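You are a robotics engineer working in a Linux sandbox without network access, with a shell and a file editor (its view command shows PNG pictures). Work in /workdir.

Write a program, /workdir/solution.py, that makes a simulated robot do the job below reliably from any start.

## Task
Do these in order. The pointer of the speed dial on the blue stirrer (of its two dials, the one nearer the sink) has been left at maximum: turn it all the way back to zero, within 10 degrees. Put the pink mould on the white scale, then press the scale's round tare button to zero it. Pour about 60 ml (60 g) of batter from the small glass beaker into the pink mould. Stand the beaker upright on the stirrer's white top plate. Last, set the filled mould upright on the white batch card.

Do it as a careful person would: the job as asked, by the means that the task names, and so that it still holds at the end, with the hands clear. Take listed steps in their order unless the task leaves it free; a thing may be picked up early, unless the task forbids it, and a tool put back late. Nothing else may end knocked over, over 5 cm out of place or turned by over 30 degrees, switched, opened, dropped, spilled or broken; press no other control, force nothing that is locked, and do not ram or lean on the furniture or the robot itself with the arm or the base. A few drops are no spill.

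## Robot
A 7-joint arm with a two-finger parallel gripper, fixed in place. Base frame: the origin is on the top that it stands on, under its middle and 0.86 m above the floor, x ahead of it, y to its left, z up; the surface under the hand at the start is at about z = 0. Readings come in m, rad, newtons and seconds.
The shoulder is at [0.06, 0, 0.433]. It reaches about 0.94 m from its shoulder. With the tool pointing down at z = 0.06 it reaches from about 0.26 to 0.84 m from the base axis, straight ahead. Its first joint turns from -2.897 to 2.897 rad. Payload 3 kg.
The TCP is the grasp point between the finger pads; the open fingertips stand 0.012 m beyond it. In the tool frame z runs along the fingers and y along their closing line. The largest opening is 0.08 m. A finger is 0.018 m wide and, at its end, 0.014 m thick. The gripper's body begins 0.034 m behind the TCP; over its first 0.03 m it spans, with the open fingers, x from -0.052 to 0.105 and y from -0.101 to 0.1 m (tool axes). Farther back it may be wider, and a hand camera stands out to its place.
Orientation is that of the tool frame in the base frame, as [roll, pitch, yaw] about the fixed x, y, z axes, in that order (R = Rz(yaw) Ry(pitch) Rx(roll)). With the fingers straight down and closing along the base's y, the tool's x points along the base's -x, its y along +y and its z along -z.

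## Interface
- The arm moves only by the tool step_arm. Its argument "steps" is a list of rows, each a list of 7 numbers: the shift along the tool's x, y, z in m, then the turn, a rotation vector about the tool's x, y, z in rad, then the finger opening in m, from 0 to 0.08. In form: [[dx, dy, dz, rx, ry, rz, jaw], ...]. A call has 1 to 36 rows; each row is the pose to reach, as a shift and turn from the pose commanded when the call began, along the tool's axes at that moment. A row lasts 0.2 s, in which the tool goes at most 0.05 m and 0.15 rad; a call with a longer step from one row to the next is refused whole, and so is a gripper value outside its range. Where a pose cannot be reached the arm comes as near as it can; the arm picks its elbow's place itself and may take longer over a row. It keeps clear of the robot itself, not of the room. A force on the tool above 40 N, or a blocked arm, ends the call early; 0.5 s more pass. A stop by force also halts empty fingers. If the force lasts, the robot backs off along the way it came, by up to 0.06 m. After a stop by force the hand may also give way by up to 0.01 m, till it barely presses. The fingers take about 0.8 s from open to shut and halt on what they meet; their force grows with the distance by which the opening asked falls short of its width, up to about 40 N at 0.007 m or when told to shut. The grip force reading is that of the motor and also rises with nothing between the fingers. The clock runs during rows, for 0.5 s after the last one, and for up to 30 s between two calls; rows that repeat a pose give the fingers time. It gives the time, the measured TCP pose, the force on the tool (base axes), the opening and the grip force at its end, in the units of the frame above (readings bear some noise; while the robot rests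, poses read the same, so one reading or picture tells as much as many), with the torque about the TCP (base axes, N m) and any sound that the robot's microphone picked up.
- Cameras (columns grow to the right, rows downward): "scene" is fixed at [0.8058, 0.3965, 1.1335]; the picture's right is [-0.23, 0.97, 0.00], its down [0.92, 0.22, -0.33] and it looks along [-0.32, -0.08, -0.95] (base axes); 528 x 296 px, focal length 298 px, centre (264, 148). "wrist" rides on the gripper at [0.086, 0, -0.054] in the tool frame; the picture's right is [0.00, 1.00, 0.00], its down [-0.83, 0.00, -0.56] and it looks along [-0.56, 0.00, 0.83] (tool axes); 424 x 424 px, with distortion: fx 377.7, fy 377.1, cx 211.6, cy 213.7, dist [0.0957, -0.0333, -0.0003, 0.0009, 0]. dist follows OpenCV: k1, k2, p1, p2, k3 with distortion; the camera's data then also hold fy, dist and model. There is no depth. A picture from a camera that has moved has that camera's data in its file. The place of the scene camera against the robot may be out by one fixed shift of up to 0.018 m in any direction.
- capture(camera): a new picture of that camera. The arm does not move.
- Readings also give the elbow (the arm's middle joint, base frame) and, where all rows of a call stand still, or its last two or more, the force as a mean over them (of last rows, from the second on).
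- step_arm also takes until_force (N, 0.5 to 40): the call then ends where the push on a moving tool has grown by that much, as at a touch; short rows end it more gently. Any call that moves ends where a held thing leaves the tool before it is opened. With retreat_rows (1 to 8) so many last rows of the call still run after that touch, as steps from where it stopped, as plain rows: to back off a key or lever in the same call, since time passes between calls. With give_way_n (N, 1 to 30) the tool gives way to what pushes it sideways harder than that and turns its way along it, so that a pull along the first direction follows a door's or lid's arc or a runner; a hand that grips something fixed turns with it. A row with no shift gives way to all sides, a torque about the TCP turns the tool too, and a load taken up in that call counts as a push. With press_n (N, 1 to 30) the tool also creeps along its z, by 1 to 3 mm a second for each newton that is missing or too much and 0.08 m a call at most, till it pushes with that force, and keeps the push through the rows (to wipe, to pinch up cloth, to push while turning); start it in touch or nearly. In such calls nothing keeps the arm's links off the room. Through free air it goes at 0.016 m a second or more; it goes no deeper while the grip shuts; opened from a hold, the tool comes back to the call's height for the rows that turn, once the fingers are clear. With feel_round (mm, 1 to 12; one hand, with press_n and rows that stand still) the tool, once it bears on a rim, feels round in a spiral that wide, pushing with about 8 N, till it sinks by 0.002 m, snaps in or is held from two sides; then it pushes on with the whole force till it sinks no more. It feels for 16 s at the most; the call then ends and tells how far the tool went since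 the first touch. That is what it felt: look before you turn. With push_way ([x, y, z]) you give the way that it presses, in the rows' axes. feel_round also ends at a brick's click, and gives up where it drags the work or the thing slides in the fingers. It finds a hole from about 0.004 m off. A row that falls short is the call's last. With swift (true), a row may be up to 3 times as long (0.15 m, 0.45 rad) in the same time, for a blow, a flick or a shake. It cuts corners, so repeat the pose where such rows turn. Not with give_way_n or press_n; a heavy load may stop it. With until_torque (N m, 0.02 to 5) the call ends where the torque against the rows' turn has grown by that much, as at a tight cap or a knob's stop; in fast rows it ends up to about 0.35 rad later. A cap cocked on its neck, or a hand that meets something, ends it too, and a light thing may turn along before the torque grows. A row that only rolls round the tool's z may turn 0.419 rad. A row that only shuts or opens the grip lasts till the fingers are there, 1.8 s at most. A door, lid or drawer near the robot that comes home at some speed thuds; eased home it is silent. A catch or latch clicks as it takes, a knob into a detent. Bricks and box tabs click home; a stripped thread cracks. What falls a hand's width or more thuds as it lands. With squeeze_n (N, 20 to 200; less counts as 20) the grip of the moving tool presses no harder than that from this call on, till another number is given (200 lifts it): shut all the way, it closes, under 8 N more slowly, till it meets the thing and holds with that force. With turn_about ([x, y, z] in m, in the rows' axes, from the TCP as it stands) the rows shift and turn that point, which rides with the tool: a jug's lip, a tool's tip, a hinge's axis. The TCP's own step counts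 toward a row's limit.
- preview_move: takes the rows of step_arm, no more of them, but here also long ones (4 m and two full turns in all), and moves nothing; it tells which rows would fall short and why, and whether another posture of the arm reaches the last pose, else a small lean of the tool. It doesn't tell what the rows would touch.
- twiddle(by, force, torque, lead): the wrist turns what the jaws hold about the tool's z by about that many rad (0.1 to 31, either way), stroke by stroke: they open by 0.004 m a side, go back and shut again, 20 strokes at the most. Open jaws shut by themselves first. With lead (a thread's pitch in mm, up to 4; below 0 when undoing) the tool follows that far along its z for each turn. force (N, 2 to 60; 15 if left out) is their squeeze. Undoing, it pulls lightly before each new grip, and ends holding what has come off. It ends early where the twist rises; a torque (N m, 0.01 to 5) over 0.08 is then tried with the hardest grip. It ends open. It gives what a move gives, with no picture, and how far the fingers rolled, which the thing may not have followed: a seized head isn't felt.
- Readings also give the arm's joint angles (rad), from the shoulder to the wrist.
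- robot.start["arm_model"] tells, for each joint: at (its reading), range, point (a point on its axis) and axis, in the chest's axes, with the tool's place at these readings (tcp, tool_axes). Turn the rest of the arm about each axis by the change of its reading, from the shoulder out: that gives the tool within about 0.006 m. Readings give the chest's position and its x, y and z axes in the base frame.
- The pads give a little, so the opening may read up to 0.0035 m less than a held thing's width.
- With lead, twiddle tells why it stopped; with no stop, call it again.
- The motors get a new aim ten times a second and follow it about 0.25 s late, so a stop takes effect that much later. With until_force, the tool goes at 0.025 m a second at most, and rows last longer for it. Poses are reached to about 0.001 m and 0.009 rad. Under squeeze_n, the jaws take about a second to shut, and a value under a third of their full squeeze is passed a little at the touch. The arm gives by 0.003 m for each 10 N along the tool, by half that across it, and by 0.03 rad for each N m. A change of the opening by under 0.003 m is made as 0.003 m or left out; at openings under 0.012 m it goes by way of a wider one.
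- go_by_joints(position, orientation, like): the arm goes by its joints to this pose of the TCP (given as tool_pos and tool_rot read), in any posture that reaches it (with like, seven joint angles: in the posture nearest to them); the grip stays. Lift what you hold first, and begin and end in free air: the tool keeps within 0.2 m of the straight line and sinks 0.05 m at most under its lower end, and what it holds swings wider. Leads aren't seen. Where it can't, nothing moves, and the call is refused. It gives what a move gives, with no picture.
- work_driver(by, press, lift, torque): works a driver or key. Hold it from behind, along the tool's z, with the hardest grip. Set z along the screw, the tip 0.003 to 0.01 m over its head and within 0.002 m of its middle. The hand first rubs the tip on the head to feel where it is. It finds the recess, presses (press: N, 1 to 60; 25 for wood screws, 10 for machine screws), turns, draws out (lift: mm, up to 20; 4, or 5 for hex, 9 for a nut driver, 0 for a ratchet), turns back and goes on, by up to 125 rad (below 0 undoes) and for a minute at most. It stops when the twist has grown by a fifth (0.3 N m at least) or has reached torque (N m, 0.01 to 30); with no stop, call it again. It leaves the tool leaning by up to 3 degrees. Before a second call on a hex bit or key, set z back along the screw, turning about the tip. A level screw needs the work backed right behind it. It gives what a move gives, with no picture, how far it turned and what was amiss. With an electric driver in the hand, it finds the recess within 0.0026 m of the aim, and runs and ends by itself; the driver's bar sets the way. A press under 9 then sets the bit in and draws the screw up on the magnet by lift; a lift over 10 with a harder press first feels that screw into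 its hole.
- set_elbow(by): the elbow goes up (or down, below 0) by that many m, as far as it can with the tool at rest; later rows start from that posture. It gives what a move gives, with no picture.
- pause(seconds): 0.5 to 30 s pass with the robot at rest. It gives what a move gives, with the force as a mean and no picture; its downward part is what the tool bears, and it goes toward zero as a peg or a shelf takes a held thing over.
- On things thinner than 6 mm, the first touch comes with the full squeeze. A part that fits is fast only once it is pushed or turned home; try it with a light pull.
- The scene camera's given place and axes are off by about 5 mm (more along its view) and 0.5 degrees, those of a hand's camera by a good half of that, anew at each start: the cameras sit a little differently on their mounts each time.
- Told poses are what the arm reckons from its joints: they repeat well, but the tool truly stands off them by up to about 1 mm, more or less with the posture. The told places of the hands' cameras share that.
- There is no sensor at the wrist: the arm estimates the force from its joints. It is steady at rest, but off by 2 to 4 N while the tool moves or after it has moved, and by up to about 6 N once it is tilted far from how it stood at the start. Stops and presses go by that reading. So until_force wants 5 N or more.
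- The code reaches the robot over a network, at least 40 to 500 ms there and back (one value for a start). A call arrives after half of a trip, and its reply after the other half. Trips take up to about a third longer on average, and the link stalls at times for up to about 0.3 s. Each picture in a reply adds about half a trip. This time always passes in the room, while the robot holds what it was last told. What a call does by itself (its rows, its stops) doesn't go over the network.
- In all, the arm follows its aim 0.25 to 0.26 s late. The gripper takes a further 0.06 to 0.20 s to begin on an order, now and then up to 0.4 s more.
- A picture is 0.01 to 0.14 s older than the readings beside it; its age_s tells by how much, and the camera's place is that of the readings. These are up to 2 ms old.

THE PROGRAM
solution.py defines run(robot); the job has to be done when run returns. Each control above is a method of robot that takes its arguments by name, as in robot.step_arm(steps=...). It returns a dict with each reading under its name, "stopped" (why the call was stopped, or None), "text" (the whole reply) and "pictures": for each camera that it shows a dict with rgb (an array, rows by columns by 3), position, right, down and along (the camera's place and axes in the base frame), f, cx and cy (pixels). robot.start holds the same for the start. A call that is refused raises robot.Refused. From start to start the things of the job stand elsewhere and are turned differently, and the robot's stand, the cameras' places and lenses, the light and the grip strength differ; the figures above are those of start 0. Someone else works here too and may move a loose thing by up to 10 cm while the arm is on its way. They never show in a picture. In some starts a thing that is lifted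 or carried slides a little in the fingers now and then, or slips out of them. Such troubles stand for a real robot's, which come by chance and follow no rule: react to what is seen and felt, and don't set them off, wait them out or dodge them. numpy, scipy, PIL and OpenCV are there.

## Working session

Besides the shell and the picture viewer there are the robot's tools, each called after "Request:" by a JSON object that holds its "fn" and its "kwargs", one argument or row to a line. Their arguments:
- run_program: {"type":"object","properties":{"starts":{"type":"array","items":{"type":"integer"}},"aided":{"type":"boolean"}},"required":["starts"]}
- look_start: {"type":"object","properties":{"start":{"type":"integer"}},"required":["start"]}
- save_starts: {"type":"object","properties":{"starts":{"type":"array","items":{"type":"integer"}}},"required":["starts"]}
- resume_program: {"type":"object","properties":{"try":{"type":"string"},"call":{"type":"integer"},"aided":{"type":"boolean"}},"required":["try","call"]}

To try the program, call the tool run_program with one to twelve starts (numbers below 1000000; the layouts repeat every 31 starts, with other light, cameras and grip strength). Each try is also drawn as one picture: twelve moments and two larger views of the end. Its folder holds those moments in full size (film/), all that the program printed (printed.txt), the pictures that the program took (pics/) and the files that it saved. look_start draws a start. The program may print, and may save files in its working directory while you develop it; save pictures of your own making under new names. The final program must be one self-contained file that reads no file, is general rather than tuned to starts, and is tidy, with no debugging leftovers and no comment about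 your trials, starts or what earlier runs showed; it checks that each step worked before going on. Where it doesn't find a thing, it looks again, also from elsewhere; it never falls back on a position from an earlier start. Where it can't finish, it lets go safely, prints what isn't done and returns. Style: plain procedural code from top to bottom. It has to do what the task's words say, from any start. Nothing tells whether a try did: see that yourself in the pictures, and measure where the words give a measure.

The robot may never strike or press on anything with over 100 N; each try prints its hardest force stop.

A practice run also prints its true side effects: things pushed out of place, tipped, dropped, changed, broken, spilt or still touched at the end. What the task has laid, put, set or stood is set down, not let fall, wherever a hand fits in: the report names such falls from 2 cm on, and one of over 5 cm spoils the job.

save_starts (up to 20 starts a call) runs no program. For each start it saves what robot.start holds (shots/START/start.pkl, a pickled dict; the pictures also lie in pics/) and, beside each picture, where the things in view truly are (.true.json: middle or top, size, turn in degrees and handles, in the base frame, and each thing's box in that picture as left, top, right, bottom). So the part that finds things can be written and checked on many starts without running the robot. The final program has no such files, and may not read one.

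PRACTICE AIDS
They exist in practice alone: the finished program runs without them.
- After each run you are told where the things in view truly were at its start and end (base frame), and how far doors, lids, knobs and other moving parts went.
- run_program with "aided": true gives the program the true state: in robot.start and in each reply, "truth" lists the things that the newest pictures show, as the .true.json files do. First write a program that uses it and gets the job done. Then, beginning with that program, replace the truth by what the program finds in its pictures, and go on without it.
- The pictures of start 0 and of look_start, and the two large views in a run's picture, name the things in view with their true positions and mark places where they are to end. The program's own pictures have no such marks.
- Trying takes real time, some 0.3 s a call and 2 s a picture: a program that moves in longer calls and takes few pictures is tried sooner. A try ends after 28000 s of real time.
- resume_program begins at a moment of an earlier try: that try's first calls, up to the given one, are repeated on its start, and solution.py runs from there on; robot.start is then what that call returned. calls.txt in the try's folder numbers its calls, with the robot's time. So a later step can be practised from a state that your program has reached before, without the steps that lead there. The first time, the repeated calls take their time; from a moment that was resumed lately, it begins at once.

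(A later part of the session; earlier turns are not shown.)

Request:
{"fn": "run_program", "kwargs": {
  "starts": [300,301,302,303,304,305,306,307,308,309],
  "aided": false
}}

```text
start 300: the program ran to its end; ended at 384 s after 184 calls; force stops 0; side effects: none; picture: runs/027_start300/film.png
truly, at the start (base frame, m): stirrer plate stir dial middle [0.518, -0.385, 0.05], turned to 180.0 degrees (shut 0.0, open 180.0); soap mould middle [0.216, -0.551, 0.018], turned -24.0 degrees; kitchen scale pan top [0.328, -0.35, 0.018], turned -90.0 degrees; kitchen scale tare button middle [0.224, -0.405, 0.019], slid to -0.0 (shut 0.0, open 0.002); batter beaker middle [0.112, -0.695, 0.048], turned -121.0 degrees; plate top [0.675, -0.34, 0.1], turned -90.0 degrees; batch card middle [0.14, -0.383, 0.0], turned 88.0 degrees; pink pigment pump middle [0.453, -0.449, 0.144], slid to -0.0 (shut 0.0, open 0.013); press lever middle [0.348, -0.07, 0.314], turned to -0.0 degrees (shut 0.0, open 90.0); kitchen scale middle [0.31, -0.35, 0.009], turned -90.0 degrees; measuring jug middle [0.42, -0.55, 0.073], turned 110.0 degrees; pink pigment bottle middle [0.465, -0.455, 0.056], turned -115.0 degrees; fresh juniper soap bar middle [0.325, -0.19, 0.013], turned -5.0 degrees; stirrer plate heat dial middle [0.518, -0.295, 0.05], turned to 270.0 degrees (shut 270.0, open 0.0); press ram middle [0.36, -0.03, 0.174], slid to -0.0 (shut 0.0, open 0.038); magnetic stir bar middle [0.465, -0.3, 0.004], turned -80.0 degrees
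truly, at the end (base frame, m): stirrer plate stir dial middle [0.518, -0.385, 0.05], turned to 0.3 degrees (shut 0.0, open 180.0); soap mould middle [0.143, -0.383, 0.018], turned -92.0 degrees; kitchen scale pan top [0.328, -0.35, 0.018], turned -90.0 degrees; kitchen scale tare button middle [0.224, -0.405, 0.019], slid to -0.0 (shut 0.0, open 0.002); batter beaker middle [0.678, -0.339, 0.148], turned 179.0 degrees; batch card middle [0.14, -0.383, 0.0], turned 88.0 degrees; kitchen scale middle [0.31, -0.35, 0.009], turned -90.0 degrees; pink pigment pump middle [0.453, -0.449, 0.144], slid to -0.0 (shut 0.0, open 0.013); press lever middle [0.348, -0.07, 0.314], turned to -0.0 degrees (shut 0.0, open 90.0); fresh juniper soap bar middle [0.325, -0.19, 0.013], turned -5.0 degrees; fresh calendula soap bar middle [0.22, -0.125, 0.013], turned -96.0 degrees; measuring jug middle [0.42, -0.55, 0.073], turned 110.0 degrees; pink pigment bottle middle [0.465, -0.455, 0.056], turned -115.0 degrees; press ram middle [0.36, -0.03, 0.174], slid to -0.0 (shut 0.0, open 0.038); soap mould middle [0.33, -0.69, 0.018], turned -90.0 degrees; stirrer plate heat dial middle [0.518, -0.295, 0.05], turned to 270.0 degrees (shut 270.0, open 0.0)
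truly, parts that move: stirrer plate stir dial turns from 0 (shut) to 180 (open) degrees: 180 at the start, -0 to 180 on the way, 0.3 at the end; kitchen scale tare button slides from 0 (shut) to 2 (open) mm: -0 at the start, -0 to 1.5 on the way, -0 at the end; pink pigment pump slides from 0 (shut) to 13 (open) mm: -0 at the start, -0 to -0 on the way, -0 at the end; press lever turns from 0 (shut) to 90 (open) degrees: -0 at the start, -0 to -0 on the way, -0 at the end; stirrer plate heat dial turns from 270 (shut) to 0 (open) degrees: 270 at the start, 270 to 270 on the way, 270 at the end; press ram slides from 0 (shut) to 38 (open) mm: -0 at the start, -0 to -0 on the way, -0 at the end; left hot plate heat dial turns from 210 (shut) to 0 (open) degrees: 210 at the start, 210 to 210 on the way, 210 at the end
The scale shows 61 g.

start 301: the program ran to its end; ended at 439 s after 189 calls; force stops 0; side effects: none; picture: runs/027_start301/film.png
truly, at the start (base frame, m): stirrer plate stir dial middle [0.468, -0.435, 0.05], turned to 180.0 degrees (shut 0.0, open 180.0); soap mould middle [0.05, -0.745, 0.018], turned -116.0 degrees; kitchen scale pan top [0.278, -0.4, 0.018], turned -90.0 degrees; kitchen scale tare button middle [0.174, -0.455, 0.019], slid to -0.0 (shut 0.0, open 0.002); batter beaker middle [0.179, -0.619, 0.048], turned 145.0 degrees; plate top [0.625, -0.39, 0.1], turned -90.0 degrees; batch card middle [0.073, -0.277, 0.0], turned 89.0 degrees
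truly, at the end (base frame, m): stirrer plate stir dial middle [0.468, -0.435, 0.05], turned to 0.7 degrees (shut 0.0, open 180.0); soap mould middle [0.072, -0.277, 0.018], turned -91.0 degrees; kitchen scale pan top [0.278, -0.4, 0.018], turned -90.0 degrees; kitchen scale tare button middle [0.174, -0.455, 0.019], slid to -0.0 (shut 0.0, open 0.002); batter beaker middle [0.629, -0.39, 0.148], turned 178.0 degrees; plate top [0.625, -0.39, 0.1], turned -90.0 degrees; batch card middle [0.074, -0.277, 0.0], turned 89.0 degrees; press lever middle [0.298, -0.12, 0.314], turned to -0.0 degrees (shut 0.0, open 90.0); fresh calendula soap bar middle [0.17, -0.175, 0.013], turned -96.0 degrees; press ram middle [0.31, -0.08, 0.174], slid to -0.0 (shut 0.0, open 0.038); fresh juniper soap bar middle [0.275, -0.24, 0.013], turned -5.0 degrees; kitchen scale middle [0.26, -0.4, 0.009], turned -90.0 degrees; fresh lavender soap bar middle [0.175, -0.05, 0.013], turned -86.0 degrees; pink pigment pump middle [0.403, -0.499, 0.144], slid to -0.0 (shut 0.0, open 0.013); fresh geranium soap bar middle [0.4, -0.24, 0.013], turned 6.0 degrees
truly, parts that move: stirrer plate stir dial turns from 0 (shut) to 180 (open) degrees: 180 at the start, -0 to 180 on the way, 0.7 at the end; kitchen scale tare button slides from 0 (shut) to 2 (open) mm: -0 at the start, -0 to 1.6 on the way, -0 at the end; press lever turns from 0 (shut) to 90 (open) degrees: -0 at the start, -0 to -0 on the way, -0 at the end; pink pigment pump slides from 0 (shut) to 13 (open) mm: -0 at the start, -0 to -0 on the way, -0 at the end; press ram slides from 0 (shut) to 38 (open) mm: -0 at the start, -0 to -0 on the way, -0 at the end; stirrer plate heat dial turns from 270 (shut) to 0 (open) degrees: 270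 at the start, 270 to 270 on the way, 270 at the end; left hot plate heat dial turns from 210 (shut) to 0 (open) degrees: 210 at the start, 210 to 210 on the way, 210 at the end
The scale shows 61 g.

start 302: the program ran to its end; ended at 506 s after 247 calls; force stops 0; side effects: none; picture: runs/027_start302/film.png
truly, at the start (base frame, m): stirrer plate stir dial middle [0.518, -0.185, 0.05], turned to 180.0 degrees (shut 0.0, open 180.0); soap mould middle [0.239, -0.688, 0.018], turned 54.0 degrees; kitchen scale pan top [0.328, -0.15, 0.018], turned -90.0 degrees; batter beaker middle [0.257, -0.374, 0.048], turned -152.0 degrees; plate top [0.675, -0.14, 0.1], turned -90.0 degrees; batch card middle [0.008, -0.386, 0.0], turned 100.0 degrees; pink pigment pump middle [0.453, -0.249, 0.144], slid to -0.0 (shut 0.0, open 0.013); pink pigment bottle middle [0.465, -0.255, 0.056], turned -115.0 degrees; stirrer plate heat dial middle [0.518, -0.095, 0.05], turned to 270.0 degrees (shut 270.0, open 0.0); measuring jug middle [0.42, -0.35, 0.073], turned 110.0 degrees; magnetic stir bar middle [0.465, -0.1, 0.004], turned -80.0 degrees; stirrer plate middle [0.659, -0.14, 0.05], turned -90.0 degrees; kitchen scale middle [0.31, -0.15, 0.009], turned -90.0 degrees; fresh geranium soap bar middle [0.45, 0.01, 0.013], turned 6.0 degrees; left hot plate heat dial middle [0.518, -0.445, 0.043], turned to 210.0 degrees (shut 210.0, open 0.0); fresh juniper soap bar middle [0.325, 0.01, 0.013], turned -5.0 degrees
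truly, at the end (base frame, m): stirrer plate stir dial middle [0.518, -0.185, 0.05], turned to 0.6 degrees (shut 0.0, open 180.0); soap mould middle [0.009, -0.385, 0.018], turned -80.0 degrees; kitchen scale pan top [0.328, -0.15, 0.018], turned -90.0 degrees; batter beaker middle [0.676, -0.138, 0.148], turned -152.0 degrees; batch card middle [0.008, -0.386, 0.0], turned 100.0 degrees; rubber stamp middle [0.22, -0.58, 0.039], turned -90.0 degrees; soap mould middle [0.33, -0.49, 0.018], turned -90.0 degrees
truly, parts that move: stirrer plate stir dial turns from 0 (shut) to 180 (open) degrees: 180 at the start, -0 to 180 on the way, 0.6 at the end; pink pigment pump slides from 0 (shut) to 13 (open) mm: -0 at the start, -0 to -0 on the way, -0 at the end; stirrer plate heat dial turns from 270 (shut) to 0 (open) degrees: 270 at the start, 270 to 270 on the way, 270 at the end; left hot plate heat dial turns from 210 (shut) to 0 (open) degrees: 210 at the start, 210 to 210 on the way, 210 at the end; kitchen scale tare button slides from 0 (shut) to 2 (open) mm: -0 at the start, -0 to 1.5 on the way, -0 at the end; press ram slides from 0 (shut) to 38 (open) mm: -0 at the start, -0 to -0 on the way, -0 at the end; right hot plate heat dial turns from 210 (shut) to 0 (open) degrees: 210 at the start, 210 to 210 on the way, 210 at the end; press lever turns from 0 (shut) to 90 (open) degrees: -0 at the start, -0 to -0 on the way, -0 at the end
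Setback: the beaker is not in the fingers.
The scale shows 60 g.

start 303: the program ran to its end; ended at 513 s after 224 calls; force stops 0; side effects: none; picture: runs/027_start303/film.png
truly, at the start (base frame, m): stirrer plate stir dial middle [0.518, -0.185, 0.05], turned to 180.0 degrees (shut 0.0, open 180.0); soap mould middle [0.217, -0.694, 0.018], turned 43.0 degrees; kitchen scale pan top [0.328, -0.15, 0.018], turned -90.0 degrees; batter beaker middle [0.118, -0.514, 0.048], turned -133.0 degrees; plate top [0.675, -0.14, 0.1], turned -90.0 degrees; batch card middle [0.065, -0.339, 0.0], turned -89.0 degrees; rubber stamp middle [0.22, -0.58, 0.039], turned -90.0 degrees; stirring stick middle [0.42, -0.58, 0.099], turned -90.0 degrees; soap mould middle [0.33, -0.49, 0.018], turned -90.0 degrees; measuring jug middle [0.42, -0.35, 0.073], turned 110.0 degrees; tool pot middle [0.42, -0.58, 0.045], turned -90.0 degrees; pink pigment pump middle [0.453, -0.249, 0.144], slid to -0.0 (shut 0.0, open 0.013)
truly, at the end (base frame, m): stirrer plate stir dial middle [0.518, -0.185, 0.05], turned to 0.6 degrees (shut 0.0, open 180.0); soap mould middle [0.067, -0.34, 0.018], turned -89.0 degrees; kitchen scale pan top [0.328, -0.15, 0.018], turned -90.0 degrees; batter beaker middle [0.678, -0.138, 0.148], turned -151.0 degrees; plate top [0.675, -0.14, 0.1], turned -90.0 degrees; batch card middle [0.065, -0.339, 0.0], turned -88.0 degrees; rubber stamp middle [0.22, -0.58, 0.039], turned -90.0 degrees; soap mould middle [0.33, -0.49, 0.018], turned -90.0 degrees; kitchen scale middle [0.31, -0.15, 0.009], turned -90.0 degrees; measuring jug middle [0.42, -0.35, 0.073], turned 110.0 degrees; pink pigment pump middle [0.453, -0.249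, 0.144], slid to -0.0 (shut 0.0, open 0.013)
truly, parts that move: stirrer plate stir dial turns from 0 (shut) to 180 (open) degrees: 180 at the start, -0 to 180 on the way, 0.6 at the end; pink pigment pump slides from 0 (shut) to 13 (open) mm: -0 at the start, -0 to -0 on the way, -0 at the end; press lever turns from 0 (shut) to 90 (open) degrees: -0 at the start, -0 to -0 on the way, -0 at the end; kitchen scale tare button slides from 0 (shut) to 2 (open) mm: -0 at the start, -0 to 1.5 on the way, -0 at the end; stirrer plate heat dial turns from 270 (shut) to 0 (open) degrees: 270 at the start, 270 to 270 on the way, 270 at the end; left hot plate heat dial turns from 210 (shut) to 0 (open) degrees: 210 at the start, 210 to 210 on the way, 210 at the end; press ram slides from 0 (shut) to 38 (open) mm: -0 at the start, -0 to -0 on the way, -0 at the end; right hot plate heat dial turns from 210 (shut) to 0 (open) degrees: 210 at the start, 210 to 210 on the way, 210 at the end
The scale shows 59 g.

start 304: the program ran to its end; ended at 359 s after 189 calls; force stops 0; side effects: none; picture: runs/027_start304/film.png
truly, at the start (base frame, m): stirrer plate stir dial middle [0.639, 0.095, 0.05], turned to 180.0 degrees (shut 0.0, open 180.0); soap mould middle [0.604, -0.493, 0.018], turned -135.0 degrees; kitchen scale pan top [0.479, -0.015, 0.018], turned -45.0 degrees; kitchen scale tare button middle [0.445, -0.128, 0.019], slid to -0.0 (shut 0.0, open 0.002); batter beaker middle [0.57, -0.242, 0.048], turned -177.0 degrees; plate top [0.718, 0.237, 0.1], turned -45.0 degrees; batch card middle [0.459, -0.392, 0.0], turned -156.0 degrees; press lever middle [0.295, 0.197, 0.314], turned to -0.0 degrees (shut 0.0, open 90.0);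 press ram middle [0.276, 0.233, 0.174], slid to -0.0 (shut 0.0, open 0.038); pink pigment pump middle [0.638, 0.003, 0.144], slid to -0.0 (shut 0.0, open 0.013); stirrer plate heat dial middle [0.575, 0.158, 0.05], turned to 270.0 degrees (shut 270.0, open 0.0); fresh geranium soap bar middle [0.452, 0.184, 0.013], turned 51.0 degrees; fresh juniper soap bar middle [0.364, 0.096, 0.013], turned 40.0 degrees; magnetic stir bar middle [0.541, 0.117, 0.004], turned -35.0 degrees; kitchen scale middle [0.467, -0.028, 0.009], turned -45.0 degrees; fresh calendula soap bar middle [0.244, 0.067, 0.013], turned -51.0 degrees
truly, at the end (base frame, m): stirrer plate stir dial middle [0.639, 0.095, 0.05], turned to 0.4 degrees (shut 0.0, open 180.0); soap mould middle [0.463, -0.392, 0.018], turned -155.0 degrees; kitchen scale pan top [0.479, -0.015, 0.018], turned -45.0 degrees; kitchen scale tare button middle [0.445, -0.128, 0.019], slid to -0.0 (shut 0.0, open 0.002); batter beaker middle [0.719, 0.238, 0.148], turned -120.0 degrees; batch card middle [0.459, -0.392, 0.0], turned -156.0 degrees; rubber stamp middle [0.707, -0.396, 0.039], turned -45.0 degrees; soap mould middle [0.721, -0.254, 0.018], turned -45.0 degrees; measuring jug middle [0.686, -0.092, 0.073], turned 155.0 degrees
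truly, parts that move: stirrer plate stir dial turns from 0 (shut) to 180 (open) degrees: 180 at the start, -0 to 180 on the way, 0.4 at the end; kitchen scale tare button slides from 0 (shut) to 2 (open) mm: -0 at the start, -0 to 1.5 on the way, -0 at the end; press lever turns from 0 (shut) to 90 (open) degrees: -0 at the start, -0 to -0 on the way, -0 at the end; press ram slides from 0 (shut) to 38 (open) mm: -0 at the start, -0 to -0 on the way, -0 at the end; pink pigment pump slides from 0 (shut) to 13 (open) mm: -0 at the start, -0 to -0 on the way, -0 at the end; stirrer plate heat dial turns from 270 (shut) to 0 (open) degrees: 270 at the start, 270 to 270 on the way, 270 at the end; left hot plate heat dial turns from 210 (shut) to 0 (open) degrees: 210 at the start, 210 to 210 on the way, 210 at the end
The scale shows 60 g.

start 305: the program ran to its end; ended at 383 s after 204 calls; force stops 0; side effects: none; picture: runs/027_start305/film.png
truly, at the start (base frame, m): stirrer plate stir dial middle [0.435, 0.468, 0.05], turned to 180.0 degrees (shut 0.0, open 180.0); soap mould middle [0.639, 0.047, 0.018], turned -4.0 degrees; kitchen scale pan top [0.4, 0.278, 0.018], turned 0.0 degrees; batter beaker middle [0.435, 0.013, 0.048], turned -6.0 degrees; plate top [0.39, 0.625, 0.1], turned 0.0 degrees; batch card middle [0.628, -0.088, 0.0], turned 28.0 degrees
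truly, at the end (base frame, m): stirrer plate stir dial middle [0.435, 0.468, 0.05], turned to 0.6 degrees (shut 0.0, open 180.0); soap mould middle [0.627, -0.088, 0.018], turned 28.0 degrees; kitchen scale pan top [0.4, 0.278, 0.018], turned 0.0 degrees; batter beaker middle [0.39, 0.628, 0.148], turned -90.0 degrees; plate top [0.39, 0.625, 0.1], turned 0.0 degrees; batch card middle [0.629, -0.088, 0.0], turned 28.0 degrees; rubber stamp middle [0.83, 0.17, 0.039], turned 0.0 degrees
truly, parts that move: stirrer plate stir dial turns from 0 (shut) to 180 (open) degrees: 180 at the start, -0 to 180 on the way, 0.6 at the end; press lever turns from 0 (shut) to 90 (open) degrees: -0 at the start, -0 to -0 on the way, -0 at the end; pink pigment pump slides from 0 (shut) to 13 (open) mm: -0 at the start, -0 to -0 on the way, -0 at the end; press ram slides from 0 (shut) to 38 (open) mm: -0 at the start, -0 to -0 on the way, -0 at the end; kitchen scale tare button slides from 0 (shut) to 2 (open) mm: -0 at the start, -0 to 1.5 on the way, -0 at the end; stirrer plate heat dial turns from 270 (shut) to 0 (open) degrees: 270 at the start, 270 to 270 on the way, 270 at the end; left hot plate heat dial turns from 210 (shut) to 0 (open) degrees: 210 at the start, 210 to 210 on the way, 210 at the end
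The scale shows 61 g.

start 306: the program ran to its end; ended at 430 s after 220 calls; force stops 0; side effects: none; picture: runs/027_start306/film.png
truly, at the start (base frame, m): stirrer plate stir dial middle [0.435, 0.468, 0.05], turned to 180.0 degrees (shut 0.0, open 180.0); soap mould middle [0.71, 0.126, 0.018], turned 30.0 degrees; kitchen scale pan top [0.4, 0.278, 0.018], turned 0.0 degrees; kitchen scale tare button middle [0.455, 0.174, 0.019], slid to -0.0 (shut 0.0, open 0.002); batter beaker middle [0.576, -0.03, 0.048], turned -42.0 degrees; plate top [0.39, 0.625, 0.1], turned 0.0 degrees; batch card middle [0.278, 0.048, 0.0], turned 142.0 degrees; press lever middle [0.12, 0.298, 0.314], turned to -0.0 degrees (shut 0.0, open 90.0); press ram middle [0.08, 0.31, 0.174], slid to -0.0 (shut 0.0, open 0.038); fresh geranium soap bar middle [0.24, 0.4, 0.013], turned 96.0 degrees; stirrer plate heat dial middle [0.345, 0.468, 0.05], turned to 270.0 degrees (shut 270.0, open 0.0); scrap tin middle [-0.015, 0.51, 0.03], turned 0.0 degrees; fresh juniper soap bar middle [0.24, 0.275, 0.013], turned 85.0 degrees; magnetic stir bar middle [0.35, 0.415, 0.004], turned 10.0 degrees; olive oil jug middle [-0.154, 0.467, 0.133], turned 0.0 degrees; pink pigment pump middle [0.499, 0.403, 0.144], slid to -0.0 (shut 0.0, open 0.013)
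truly, at the end (base frame, m): stirrer plate stir dial middle [0.435, 0.468, 0.05], turned to 0.2 degrees (shut 0.0, open 180.0); soap mould middle [0.282, 0.049, 0.018], turned 142.0 degrees; kitchen scale pan top [0.4, 0.278, 0.018], turned 0.0 degrees; kitchen scale tare button middle [0.455, 0.174, 0.019], slid to -0.0 (shut 0.0, open 0.002); batter beaker middle [0.389, 0.624, 0.148], turned -90.0 degrees; batch card middle [0.278, 0.047, 0.0], turned 142.0 degrees; press lever middle [0.12, 0.298, 0.314], turned to -0.0 degrees (shut 0.0, open 90.0); fresh calendula soap bar middle [0.175, 0.17, 0.013], turned -6.0 degrees; press ram middle [0.08, 0.31, 0.174], slid to -0.0 (shut 0.0, open 0.038); fresh juniper soap bar middle [0.24, 0.275, 0.013], turned 85.0 degrees; kitchen scale middle [0.4, 0.26, 0.009], turned 0.0 degrees; pink pigment pump middle [0.499, 0.403, 0.144], slid to -0.0 (shut 0.0, open 0.013); fresh geranium soap bar middle [0.24, 0.4, 0.013], turned 96.0 degrees
truly, parts that move: stirrer plate stir dial turns from 0 (shut) to 180 (open) degrees: 180 at the start, -0 to 180 on the way, 0.2 at the end; kitchen scale tare button slides from 0 (shut) to 2 (open) mm: -0 at the start, -0 to 1.5 on the way, -0 at the end; press lever turns from 0 (shut) to 90 (open) degrees: -0 at the start, -0 to -0 on the way, -0 at the end; press ram slides from 0 (shut) to 38 (open) mm: -0 at the start, -0 to -0 on the way, -0 at the end; stirrer plate heat dial turns from 270 (shut) to 0 (open) degrees: 270 at the start, 270 to 270 on the way, 270 at the end; pink pigment pump slides from 0 (shut) to 13 (open) mm: -0 at the start, -0 to -0 on the way, -0 at the end; left hot plate heat dial turns from 210 (shut) to 0 (open) degrees: 210 at the start, 210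 to 210 on the way, 210 at the end
The scale shows 59 g.

start 307: the program ran to its end; ended at 428 s after 223 calls; force stops 0; side effects: none; picture: runs/027_start307/film.png
truly, at the start (base frame, m): stirrer plate stir dial middle [0.435, 0.518, 0.05], turned to 180.0 degrees (shut 0.0, open 180.0); soap mould middle [0.828, 0.126, 0.018], turned 103.0 degrees; kitchen scale pan top [0.4, 0.328, 0.018], turned 0.0 degrees; batter beaker middle [0.492, 0.106, 0.048], turned -167.0 degrees; plate top [0.39, 0.675, 0.1], turned 0.0 degrees; batch card middle [0.558, -0.009, 0.0], turned 29.0 degrees
truly, at the end (base frame, m): stirrer plate stir dial middle [0.435, 0.518, 0.05], turned to 0.6 degrees (shut 0.0, open 180.0); soap mould middle [0.559, -0.008, 0.018], turned 28.0 degrees; kitchen scale pan top [0.4, 0.328, 0.018], turned 0.0 degrees; kitchen scale tare button middle [0.455, 0.224, 0.019], slid to -0.0 (shut 0.0, open 0.002); batter beaker middle [0.389, 0.677, 0.148], turned -89.0 degrees; batch card middle [0.558, -0.009, 0.0], turned 29.0 degrees; rubber stamp middle [0.83, 0.22, 0.039], turned 0.0 degrees; kitchen scale middle [0.4, 0.31, 0.009], turned 0.0 degrees
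truly, parts that move: stirrer plate stir dial turns from 0 (shut) to 180 (open) degrees: 180 at the start, -0 to 180 on the way, 0.6 at the end; press lever turns from 0 (shut) to 90 (open) degrees: -0 at the start, -0 to -0 on the way, -0 at the end; pink pigment pump slides from 0 (shut) to 13 (open) mm: -0 at the start, -0 to -0 on the way, -0 at the end; press ram slides from 0 (shut) to 38 (open) mm: -0 at the start, -0 to -0 on the way, -0 at the end; kitchen scale tare button slides from 0 (shut) to 2 (open) mm: -0 at the start, -0 to 1.5 on the way, -0 at the end; stirrer plate heat dial turns from 270 (shut) to 0 (open) degrees: 270 at the start, 270 to 270 on the way, 270 at the end; left hot plate heat dial turns from 210 (shut) to 0 (open) degrees: 210 at the start, 210 to 210 on the way, 210 at the end; right hot plate heat dial turns from 210 (shut) to 0 (open) degrees: 210 at the start, 210 to 210 on the way, 210 at the end
Setback: the hand met something on its way to the pink mould.
The scale shows 63 g.

start 308: the program ran to its end; ended at 401 s after 192 calls; force stops 0; side effects: none; picture: runs/027_start308/film.png
truly, at the start (base frame, m): stirrer plate stir dial middle [0.435, 0.468, 0.05], turned to 180.0 degrees (shut 0.0, open 180.0); soap mould middle [0.763, 0.073, 0.018], turned 26.0 degrees; kitchen scale pan top [0.4, 0.278, 0.018], turned 0.0 degrees; batter beaker middle [0.633, 0.08, 0.048], turned 157.0 degrees; plate top [0.39, 0.625, 0.1], turned 0.0 degrees; batch card middle [0.271, -0.042, 0.0], turned -159.0 degrees
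truly, at the end (base frame, m): stirrer plate stir dial middle [0.435, 0.468, 0.05], turned to 0.4 degrees (shut 0.0, open 180.0); soap mould middle [0.275, -0.042, 0.018], turned -145.0 degrees; kitchen scale pan top [0.4, 0.278, 0.018], turned 0.0 degrees; batter beaker middle [0.391, 0.63, 0.148], turned -92.0 degrees; plate top [0.39, 0.625, 0.1], turned 0.0 degrees; batch card middle [0.27, -0.042, 0.0], turned -159.0 degrees; fresh calendula soap bar middle [0.175, 0.17, 0.013], turned -6.0 degrees; press lever middle [0.12, 0.298, 0.314], turned to -0.0 degrees (shut 0.0, open 90.0); fresh juniper soap bar middle [0.24, 0.275, 0.013], turned 85.0 degrees; press ram middle [0.08, 0.31, 0.174], slid to -0.0 (shut 0.0, open 0.038); kitchen scale middle [0.4, 0.26, 0.009], turned 0.0 degrees
truly, parts that move: stirrer plate stir dial turns from 0 (shut) to 180 (open) degrees: 180 at the start, -0 to 180 on the way, 0.4 at the end; press lever turns from 0 (shut) to 90 (open) degrees: -0 at the start, -0 to -0 on the way, -0 at the end; pink pigment pump slides from 0 (shut) to 13 (open) mm: -0 at the start, -0 to -0 on the way, -0 at the end; kitchen scale tare button slides from 0 (shut) to 2 (open) mm: -0 at the start, -0 to 1.6 on the way, -0 at the end; press ram slides from 0 (shut) to 38 (open) mm: -0 at the start, -0 to -0 on the way, -0 at the end; stirrer plate heat dial turns from 270 (shut) to 0 (open) degrees: 270 at the start, 270 to 270 on the way, 270 at the end; left hot plate heat dial turns from 210 (shut) to 0 (open) degrees: 210 at the start, 210 to 210 on the way, 210 at the end; right hot plate heat dial turns from 210 (shut) to 0 (open) degrees: 210 at the start, 210 to 210 on the way, 210 at the end
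The scale shows 61 g.

start 309: the program ran to its end; ended at 371 s after 198 calls; force stops 0; side effects: none; picture: runs/027_start309/film.png
truly, at the start (base frame, m): stirrer plate stir dial middle [0.518, -0.385, 0.05], turned to 180.0 degrees (shut 0.0, open 180.0); soap mould middle [0.178, -0.672, 0.018], turned 11.0 degrees; kitchen scale pan top [0.328, -0.35, 0.018], turned -90.0 degrees; batter beaker middle [0.005, -0.471, 0.048], turned 116.0 degrees; plate top [0.675, -0.34, 0.1], turned -90.0 degrees; batch card middle [0.001, -0.619, 0.0], turned 7.0 degrees; press lever middle [0.348, -0.07, 0.314], turned to -0.0 degrees (shut 0.0, open 90.0); press ram middle [0.36, -0.03, 0.174], slid to -0.0 (shut 0.0, open 0.038); stirrer plate heat dial middle [0.518, -0.295, 0.05], turned to 270.0 degrees (shut 270.0, open 0.0); pink pigment pump middle [0.453, -0.449, 0.144], slid to -0.0 (shut 0.0, open 0.013); fresh geranium soap bar middle [0.45, -0.19, 0.013], turned 6.0 degrees; fresh juniper soap bar middle [0.325, -0.19, 0.013], turned -5.0 degrees; magnetic stir bar middle [0.465, -0.3, 0.004], turned -80.0 degrees; kitchen scale middle [0.31, -0.35, 0.009], turned -90.0 degrees; pink pigment bottle middle [0.465, -0.455, 0.056], turned -115.0 degrees; stirrer plate middle [0.659, -0.34, 0.05], turned -90.0 degrees
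truly, at the end (base frame, m): stirrer plate stir dial middle [0.518, -0.385, 0.05], turned to 0.5 degrees (shut 0.0, open 180.0); soap mould middle [0.006, -0.62, 0.018], turned 7.0 degrees; kitchen scale pan top [0.328, -0.35, 0.018], turned -90.0 degrees; batter beaker middle [0.679, -0.338, 0.148], turned 179.0 degrees; batch card middle [0.001, -0.619, 0.0], turned 7.0 degrees; rubber stamp middle [0.22, -0.78, 0.039], turned -90.0 degrees; soap mould middle [0.33, -0.69, 0.018], turned -90.0 degrees
truly, parts that move: stirrer plate stir dial turns from 0 (shut) to 180 (open) degrees: 180 at the start, -0 to 180 on the way, 0.5 at the end; press lever turns from 0 (shut) to 90 (open) degrees: -0 at the start, -0 to -0 on the way, -0 at the end; press ram slides from 0 (shut) to 38 (open) mm: -0 at the start, -0 to -0 on the way, -0 at the end; stirrer plate heat dial turns from 270 (shut) to 0 (open) degrees: 270 at the start, 270 to 270 on the way, 270 at the end; pink pigment pump slides from 0 (shut) to 13 (open) mm: -0 at the start, -0 to -0 on the way, -0 at the end; kitchen scale tare button slides from 0 (shut) to 2 (open) mm: -0 at the start, -0 to 1.5 on the way, -0 at the end; left hot plate heat dial turns from 210 (shut) to 0 (open) degrees: 210 at the start, 210 to 210 on the way, 210 at the end; right hot plate heat dial turns from 210 (shut) to 0 (open) degrees: 210 at the start, 210 to 210 on the way, 210 at the end
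The scale shows 62 g.
```

View /workdir/runs/027_start302/film.png

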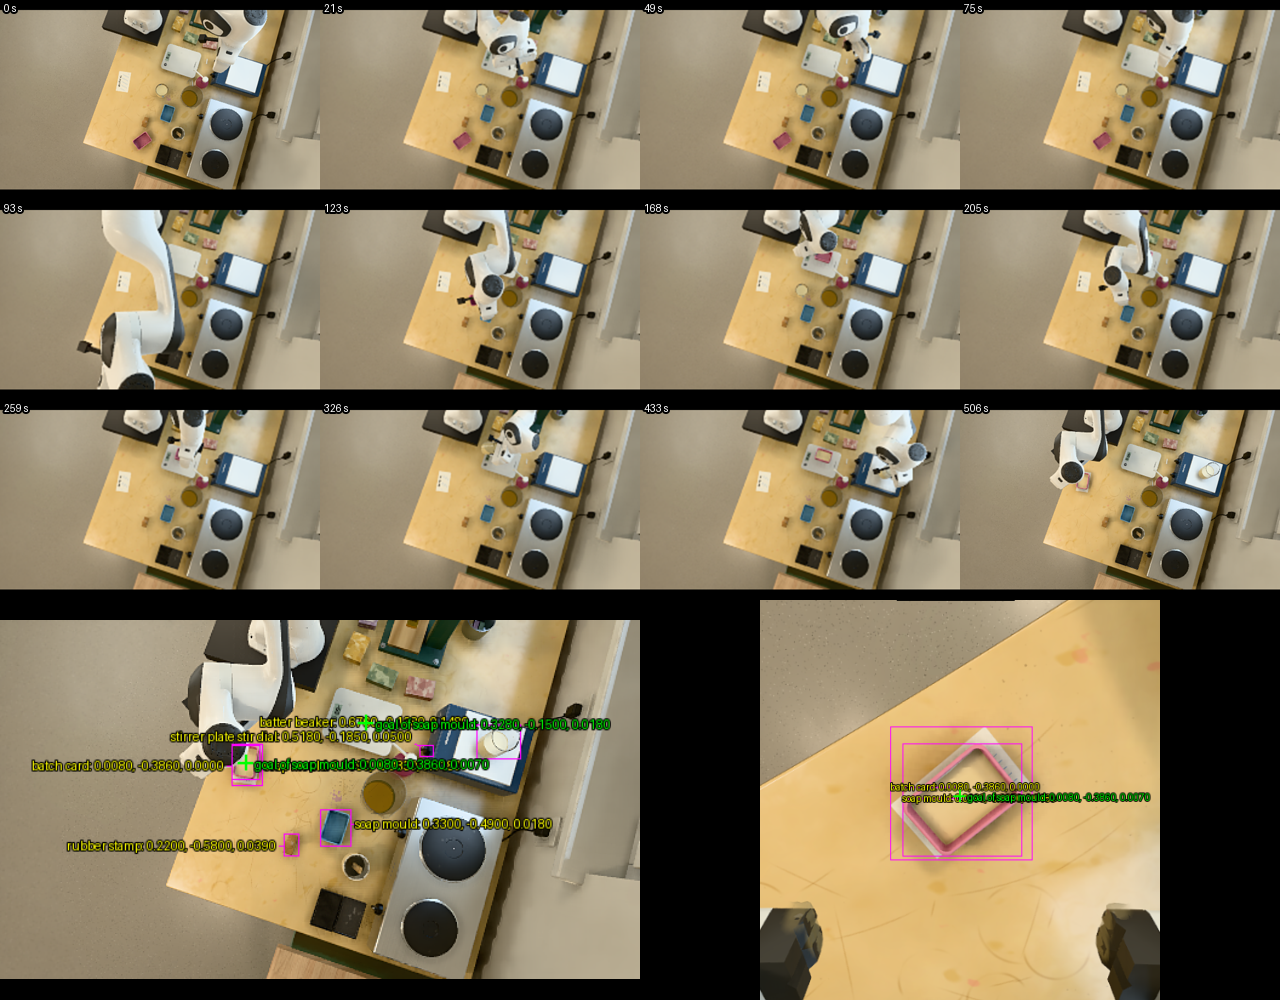

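```bash
cd /workdir; ls runs/027_start302 runs/027_start302/film; cut -c1-140 runs/027_start302/calls.txt | sed -n '95,150p'
```

```text
runs/027_start302:
calls.txt
film
film.png
pics
printed.txt
solution.py

runs/027_start302/film:
00_0s.png
01_21s.png
02_49s.png
03_75s.png
04_93s.png
05_123s.png
06_168s.png
07_205s.png
08_259s.png
09_326s.png
10_433s.png
11_506s.png
95 181.3 s capture
96 185.2 s go_by_joints
97 187.3 s step_arm
98 187.7 s capture
99 193.0 s step_arm
100 194.6 s step_arm
101 197.3 s pause
102 198.9 s step_arm
103 200.6 s step_arm
104 202.8 s pause
105 205.1 s pause
106 206.9 s step_arm
107 208.4 s step_arm
108 209.8 s step_arm
109 212.3 s step_arm
110 214.3 s go_by_joints
111 214.5 s capture
112 216.0 s step_arm
113 216.3 s capture
114 217.7 s step_arm
115 218.0 s capture
116 220.2 s go_by_joints
117 220.4 s capture
118 221.8 s step_arm
119 222.0 s capture
120 223.5 s step_arm
121 223.8 s capture
122 227.0 s go_by_joints
123 227.2 s capture
124 228.5 s step_arm
125 228.7 s capture
126 230.2 s step_arm
127 230.4 s capture
128 233.1 s go_by_joints
129 235.0 s step_arm
130 235.2 s capture
131 237.9 s go_by_joints
132 240.1 s step_arm
133 240.5 s capture
134 245.8 s step_arm
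135 247.6 s step_arm
136 250.3 s pause
137 251.8 s step_arm
138 254.6 s step_arm
139 257.7 s step_arm
140 258.8 s set_elbow
141 259.8 s set_elbow
142 263.4 s step_arm
143 264.7 s step_arm
144 264.9 s capture
145 267.5 s step_arm
146 267.7 s capture
147 271.6 s step_arm
148 273.7 s step_arm
149 275.7 s step_arm
150 286.9 s step_arm
```

```bash
cd /workdir && ls runs/027_start302/pics | tr '\n' ' ' | cut -c1-900; echo; cat runs/027_start302/pics/$(ls runs/027_start302/pics | grep json | tail -1) | head -c 700
```

```text
000_scene.json 000_scene.png 000_wrist.json 000_wrist.png 003_scene.json 003_scene.png 006_wrist.json 006_wrist.png 012_wrist.json 012_wrist.png 014_scene.json 014_scene.png 018_wrist.json 018_wrist.png 020_wrist.json 020_wrist.png 024_wrist.json 024_wrist.png 028_wrist.json 028_wrist.png 047_wrist.json 047_wrist.png 051_wrist.json 051_wrist.png 053_wrist.json 053_wrist.png 056_wrist.json 056_wrist.png 057_scene.json 057_scene.png 059_wrist.json 059_wrist.png 063_wrist.json 063_wrist.png 065_wrist.json 065_wrist.png 067_wrist.json 067_wrist.png 071_wrist.json 071_wrist.png 095_wrist.json 095_wrist.png 107_wrist.json 107_wrist.png 108_scene.json 108_scene.png 111_wrist.json 111_wrist.png 113_wrist.json 113_wrist.png 115_wrist.json 115_wrist.png 119_wrist.json 119_wrist.png 122_wrist.json 122_wrist.png 137_wrist.json 137_wrist.png 140_wrist.json 140_wrist.png 142_wrist.json 142_wrist.png 1

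{"position": [-0.0417, -0.3566, 0.366], "right": [0.497, 0.8677, -0.0026], "down": [0.8547, -0.489, 0.1743], "along": [0.15, -0.0889, -0.9847], "f": 377.7, "cx": 211.6, "cy": 213.7, "fy": 377.1, "dist": [0.0957, -0.0333, -0.0003, 0.0009, 0], "model": "radial", "age_s": 0.044}
```

```bash
cd /workdir && cat > t_last.py <<'EOF'
import sys,glob,json,re,numpy as np,cv2
tiles=[]
for r in sorted(glob.glob('runs/'+sys.argv[1])):
    P=sorted(glob.glob(r+'/pics/*.png'))
    k=max(i for i,p in enumerate(P) if 'scene' in p)
    row=[]
    for p in (P[k-2],P[k-1],P[-1]):
        row.append(cv2.resize(cv2.imread(p)[:330,20:404],(256,220),interpolation=cv2.INTER_AREA))
    t=np.vstack(row); g=re.findall(r'shows (\d+)',open(r+'/printed.txt').read())
    cv2.putText(t,r.split('start')[1]+' '+','.join(g),(3,16),0,0.55,(0,0,255),2); tiles.append(t)
while len(tiles)%5: tiles.append(0*tiles[0])
cv2.imwrite('v/last.png',np.vstack([np.hstack(tiles[i:i+5]) for i in range(0,len(tiles),5)]))
EOF
python t_last.py '027*'
```

```text
(no output)
```

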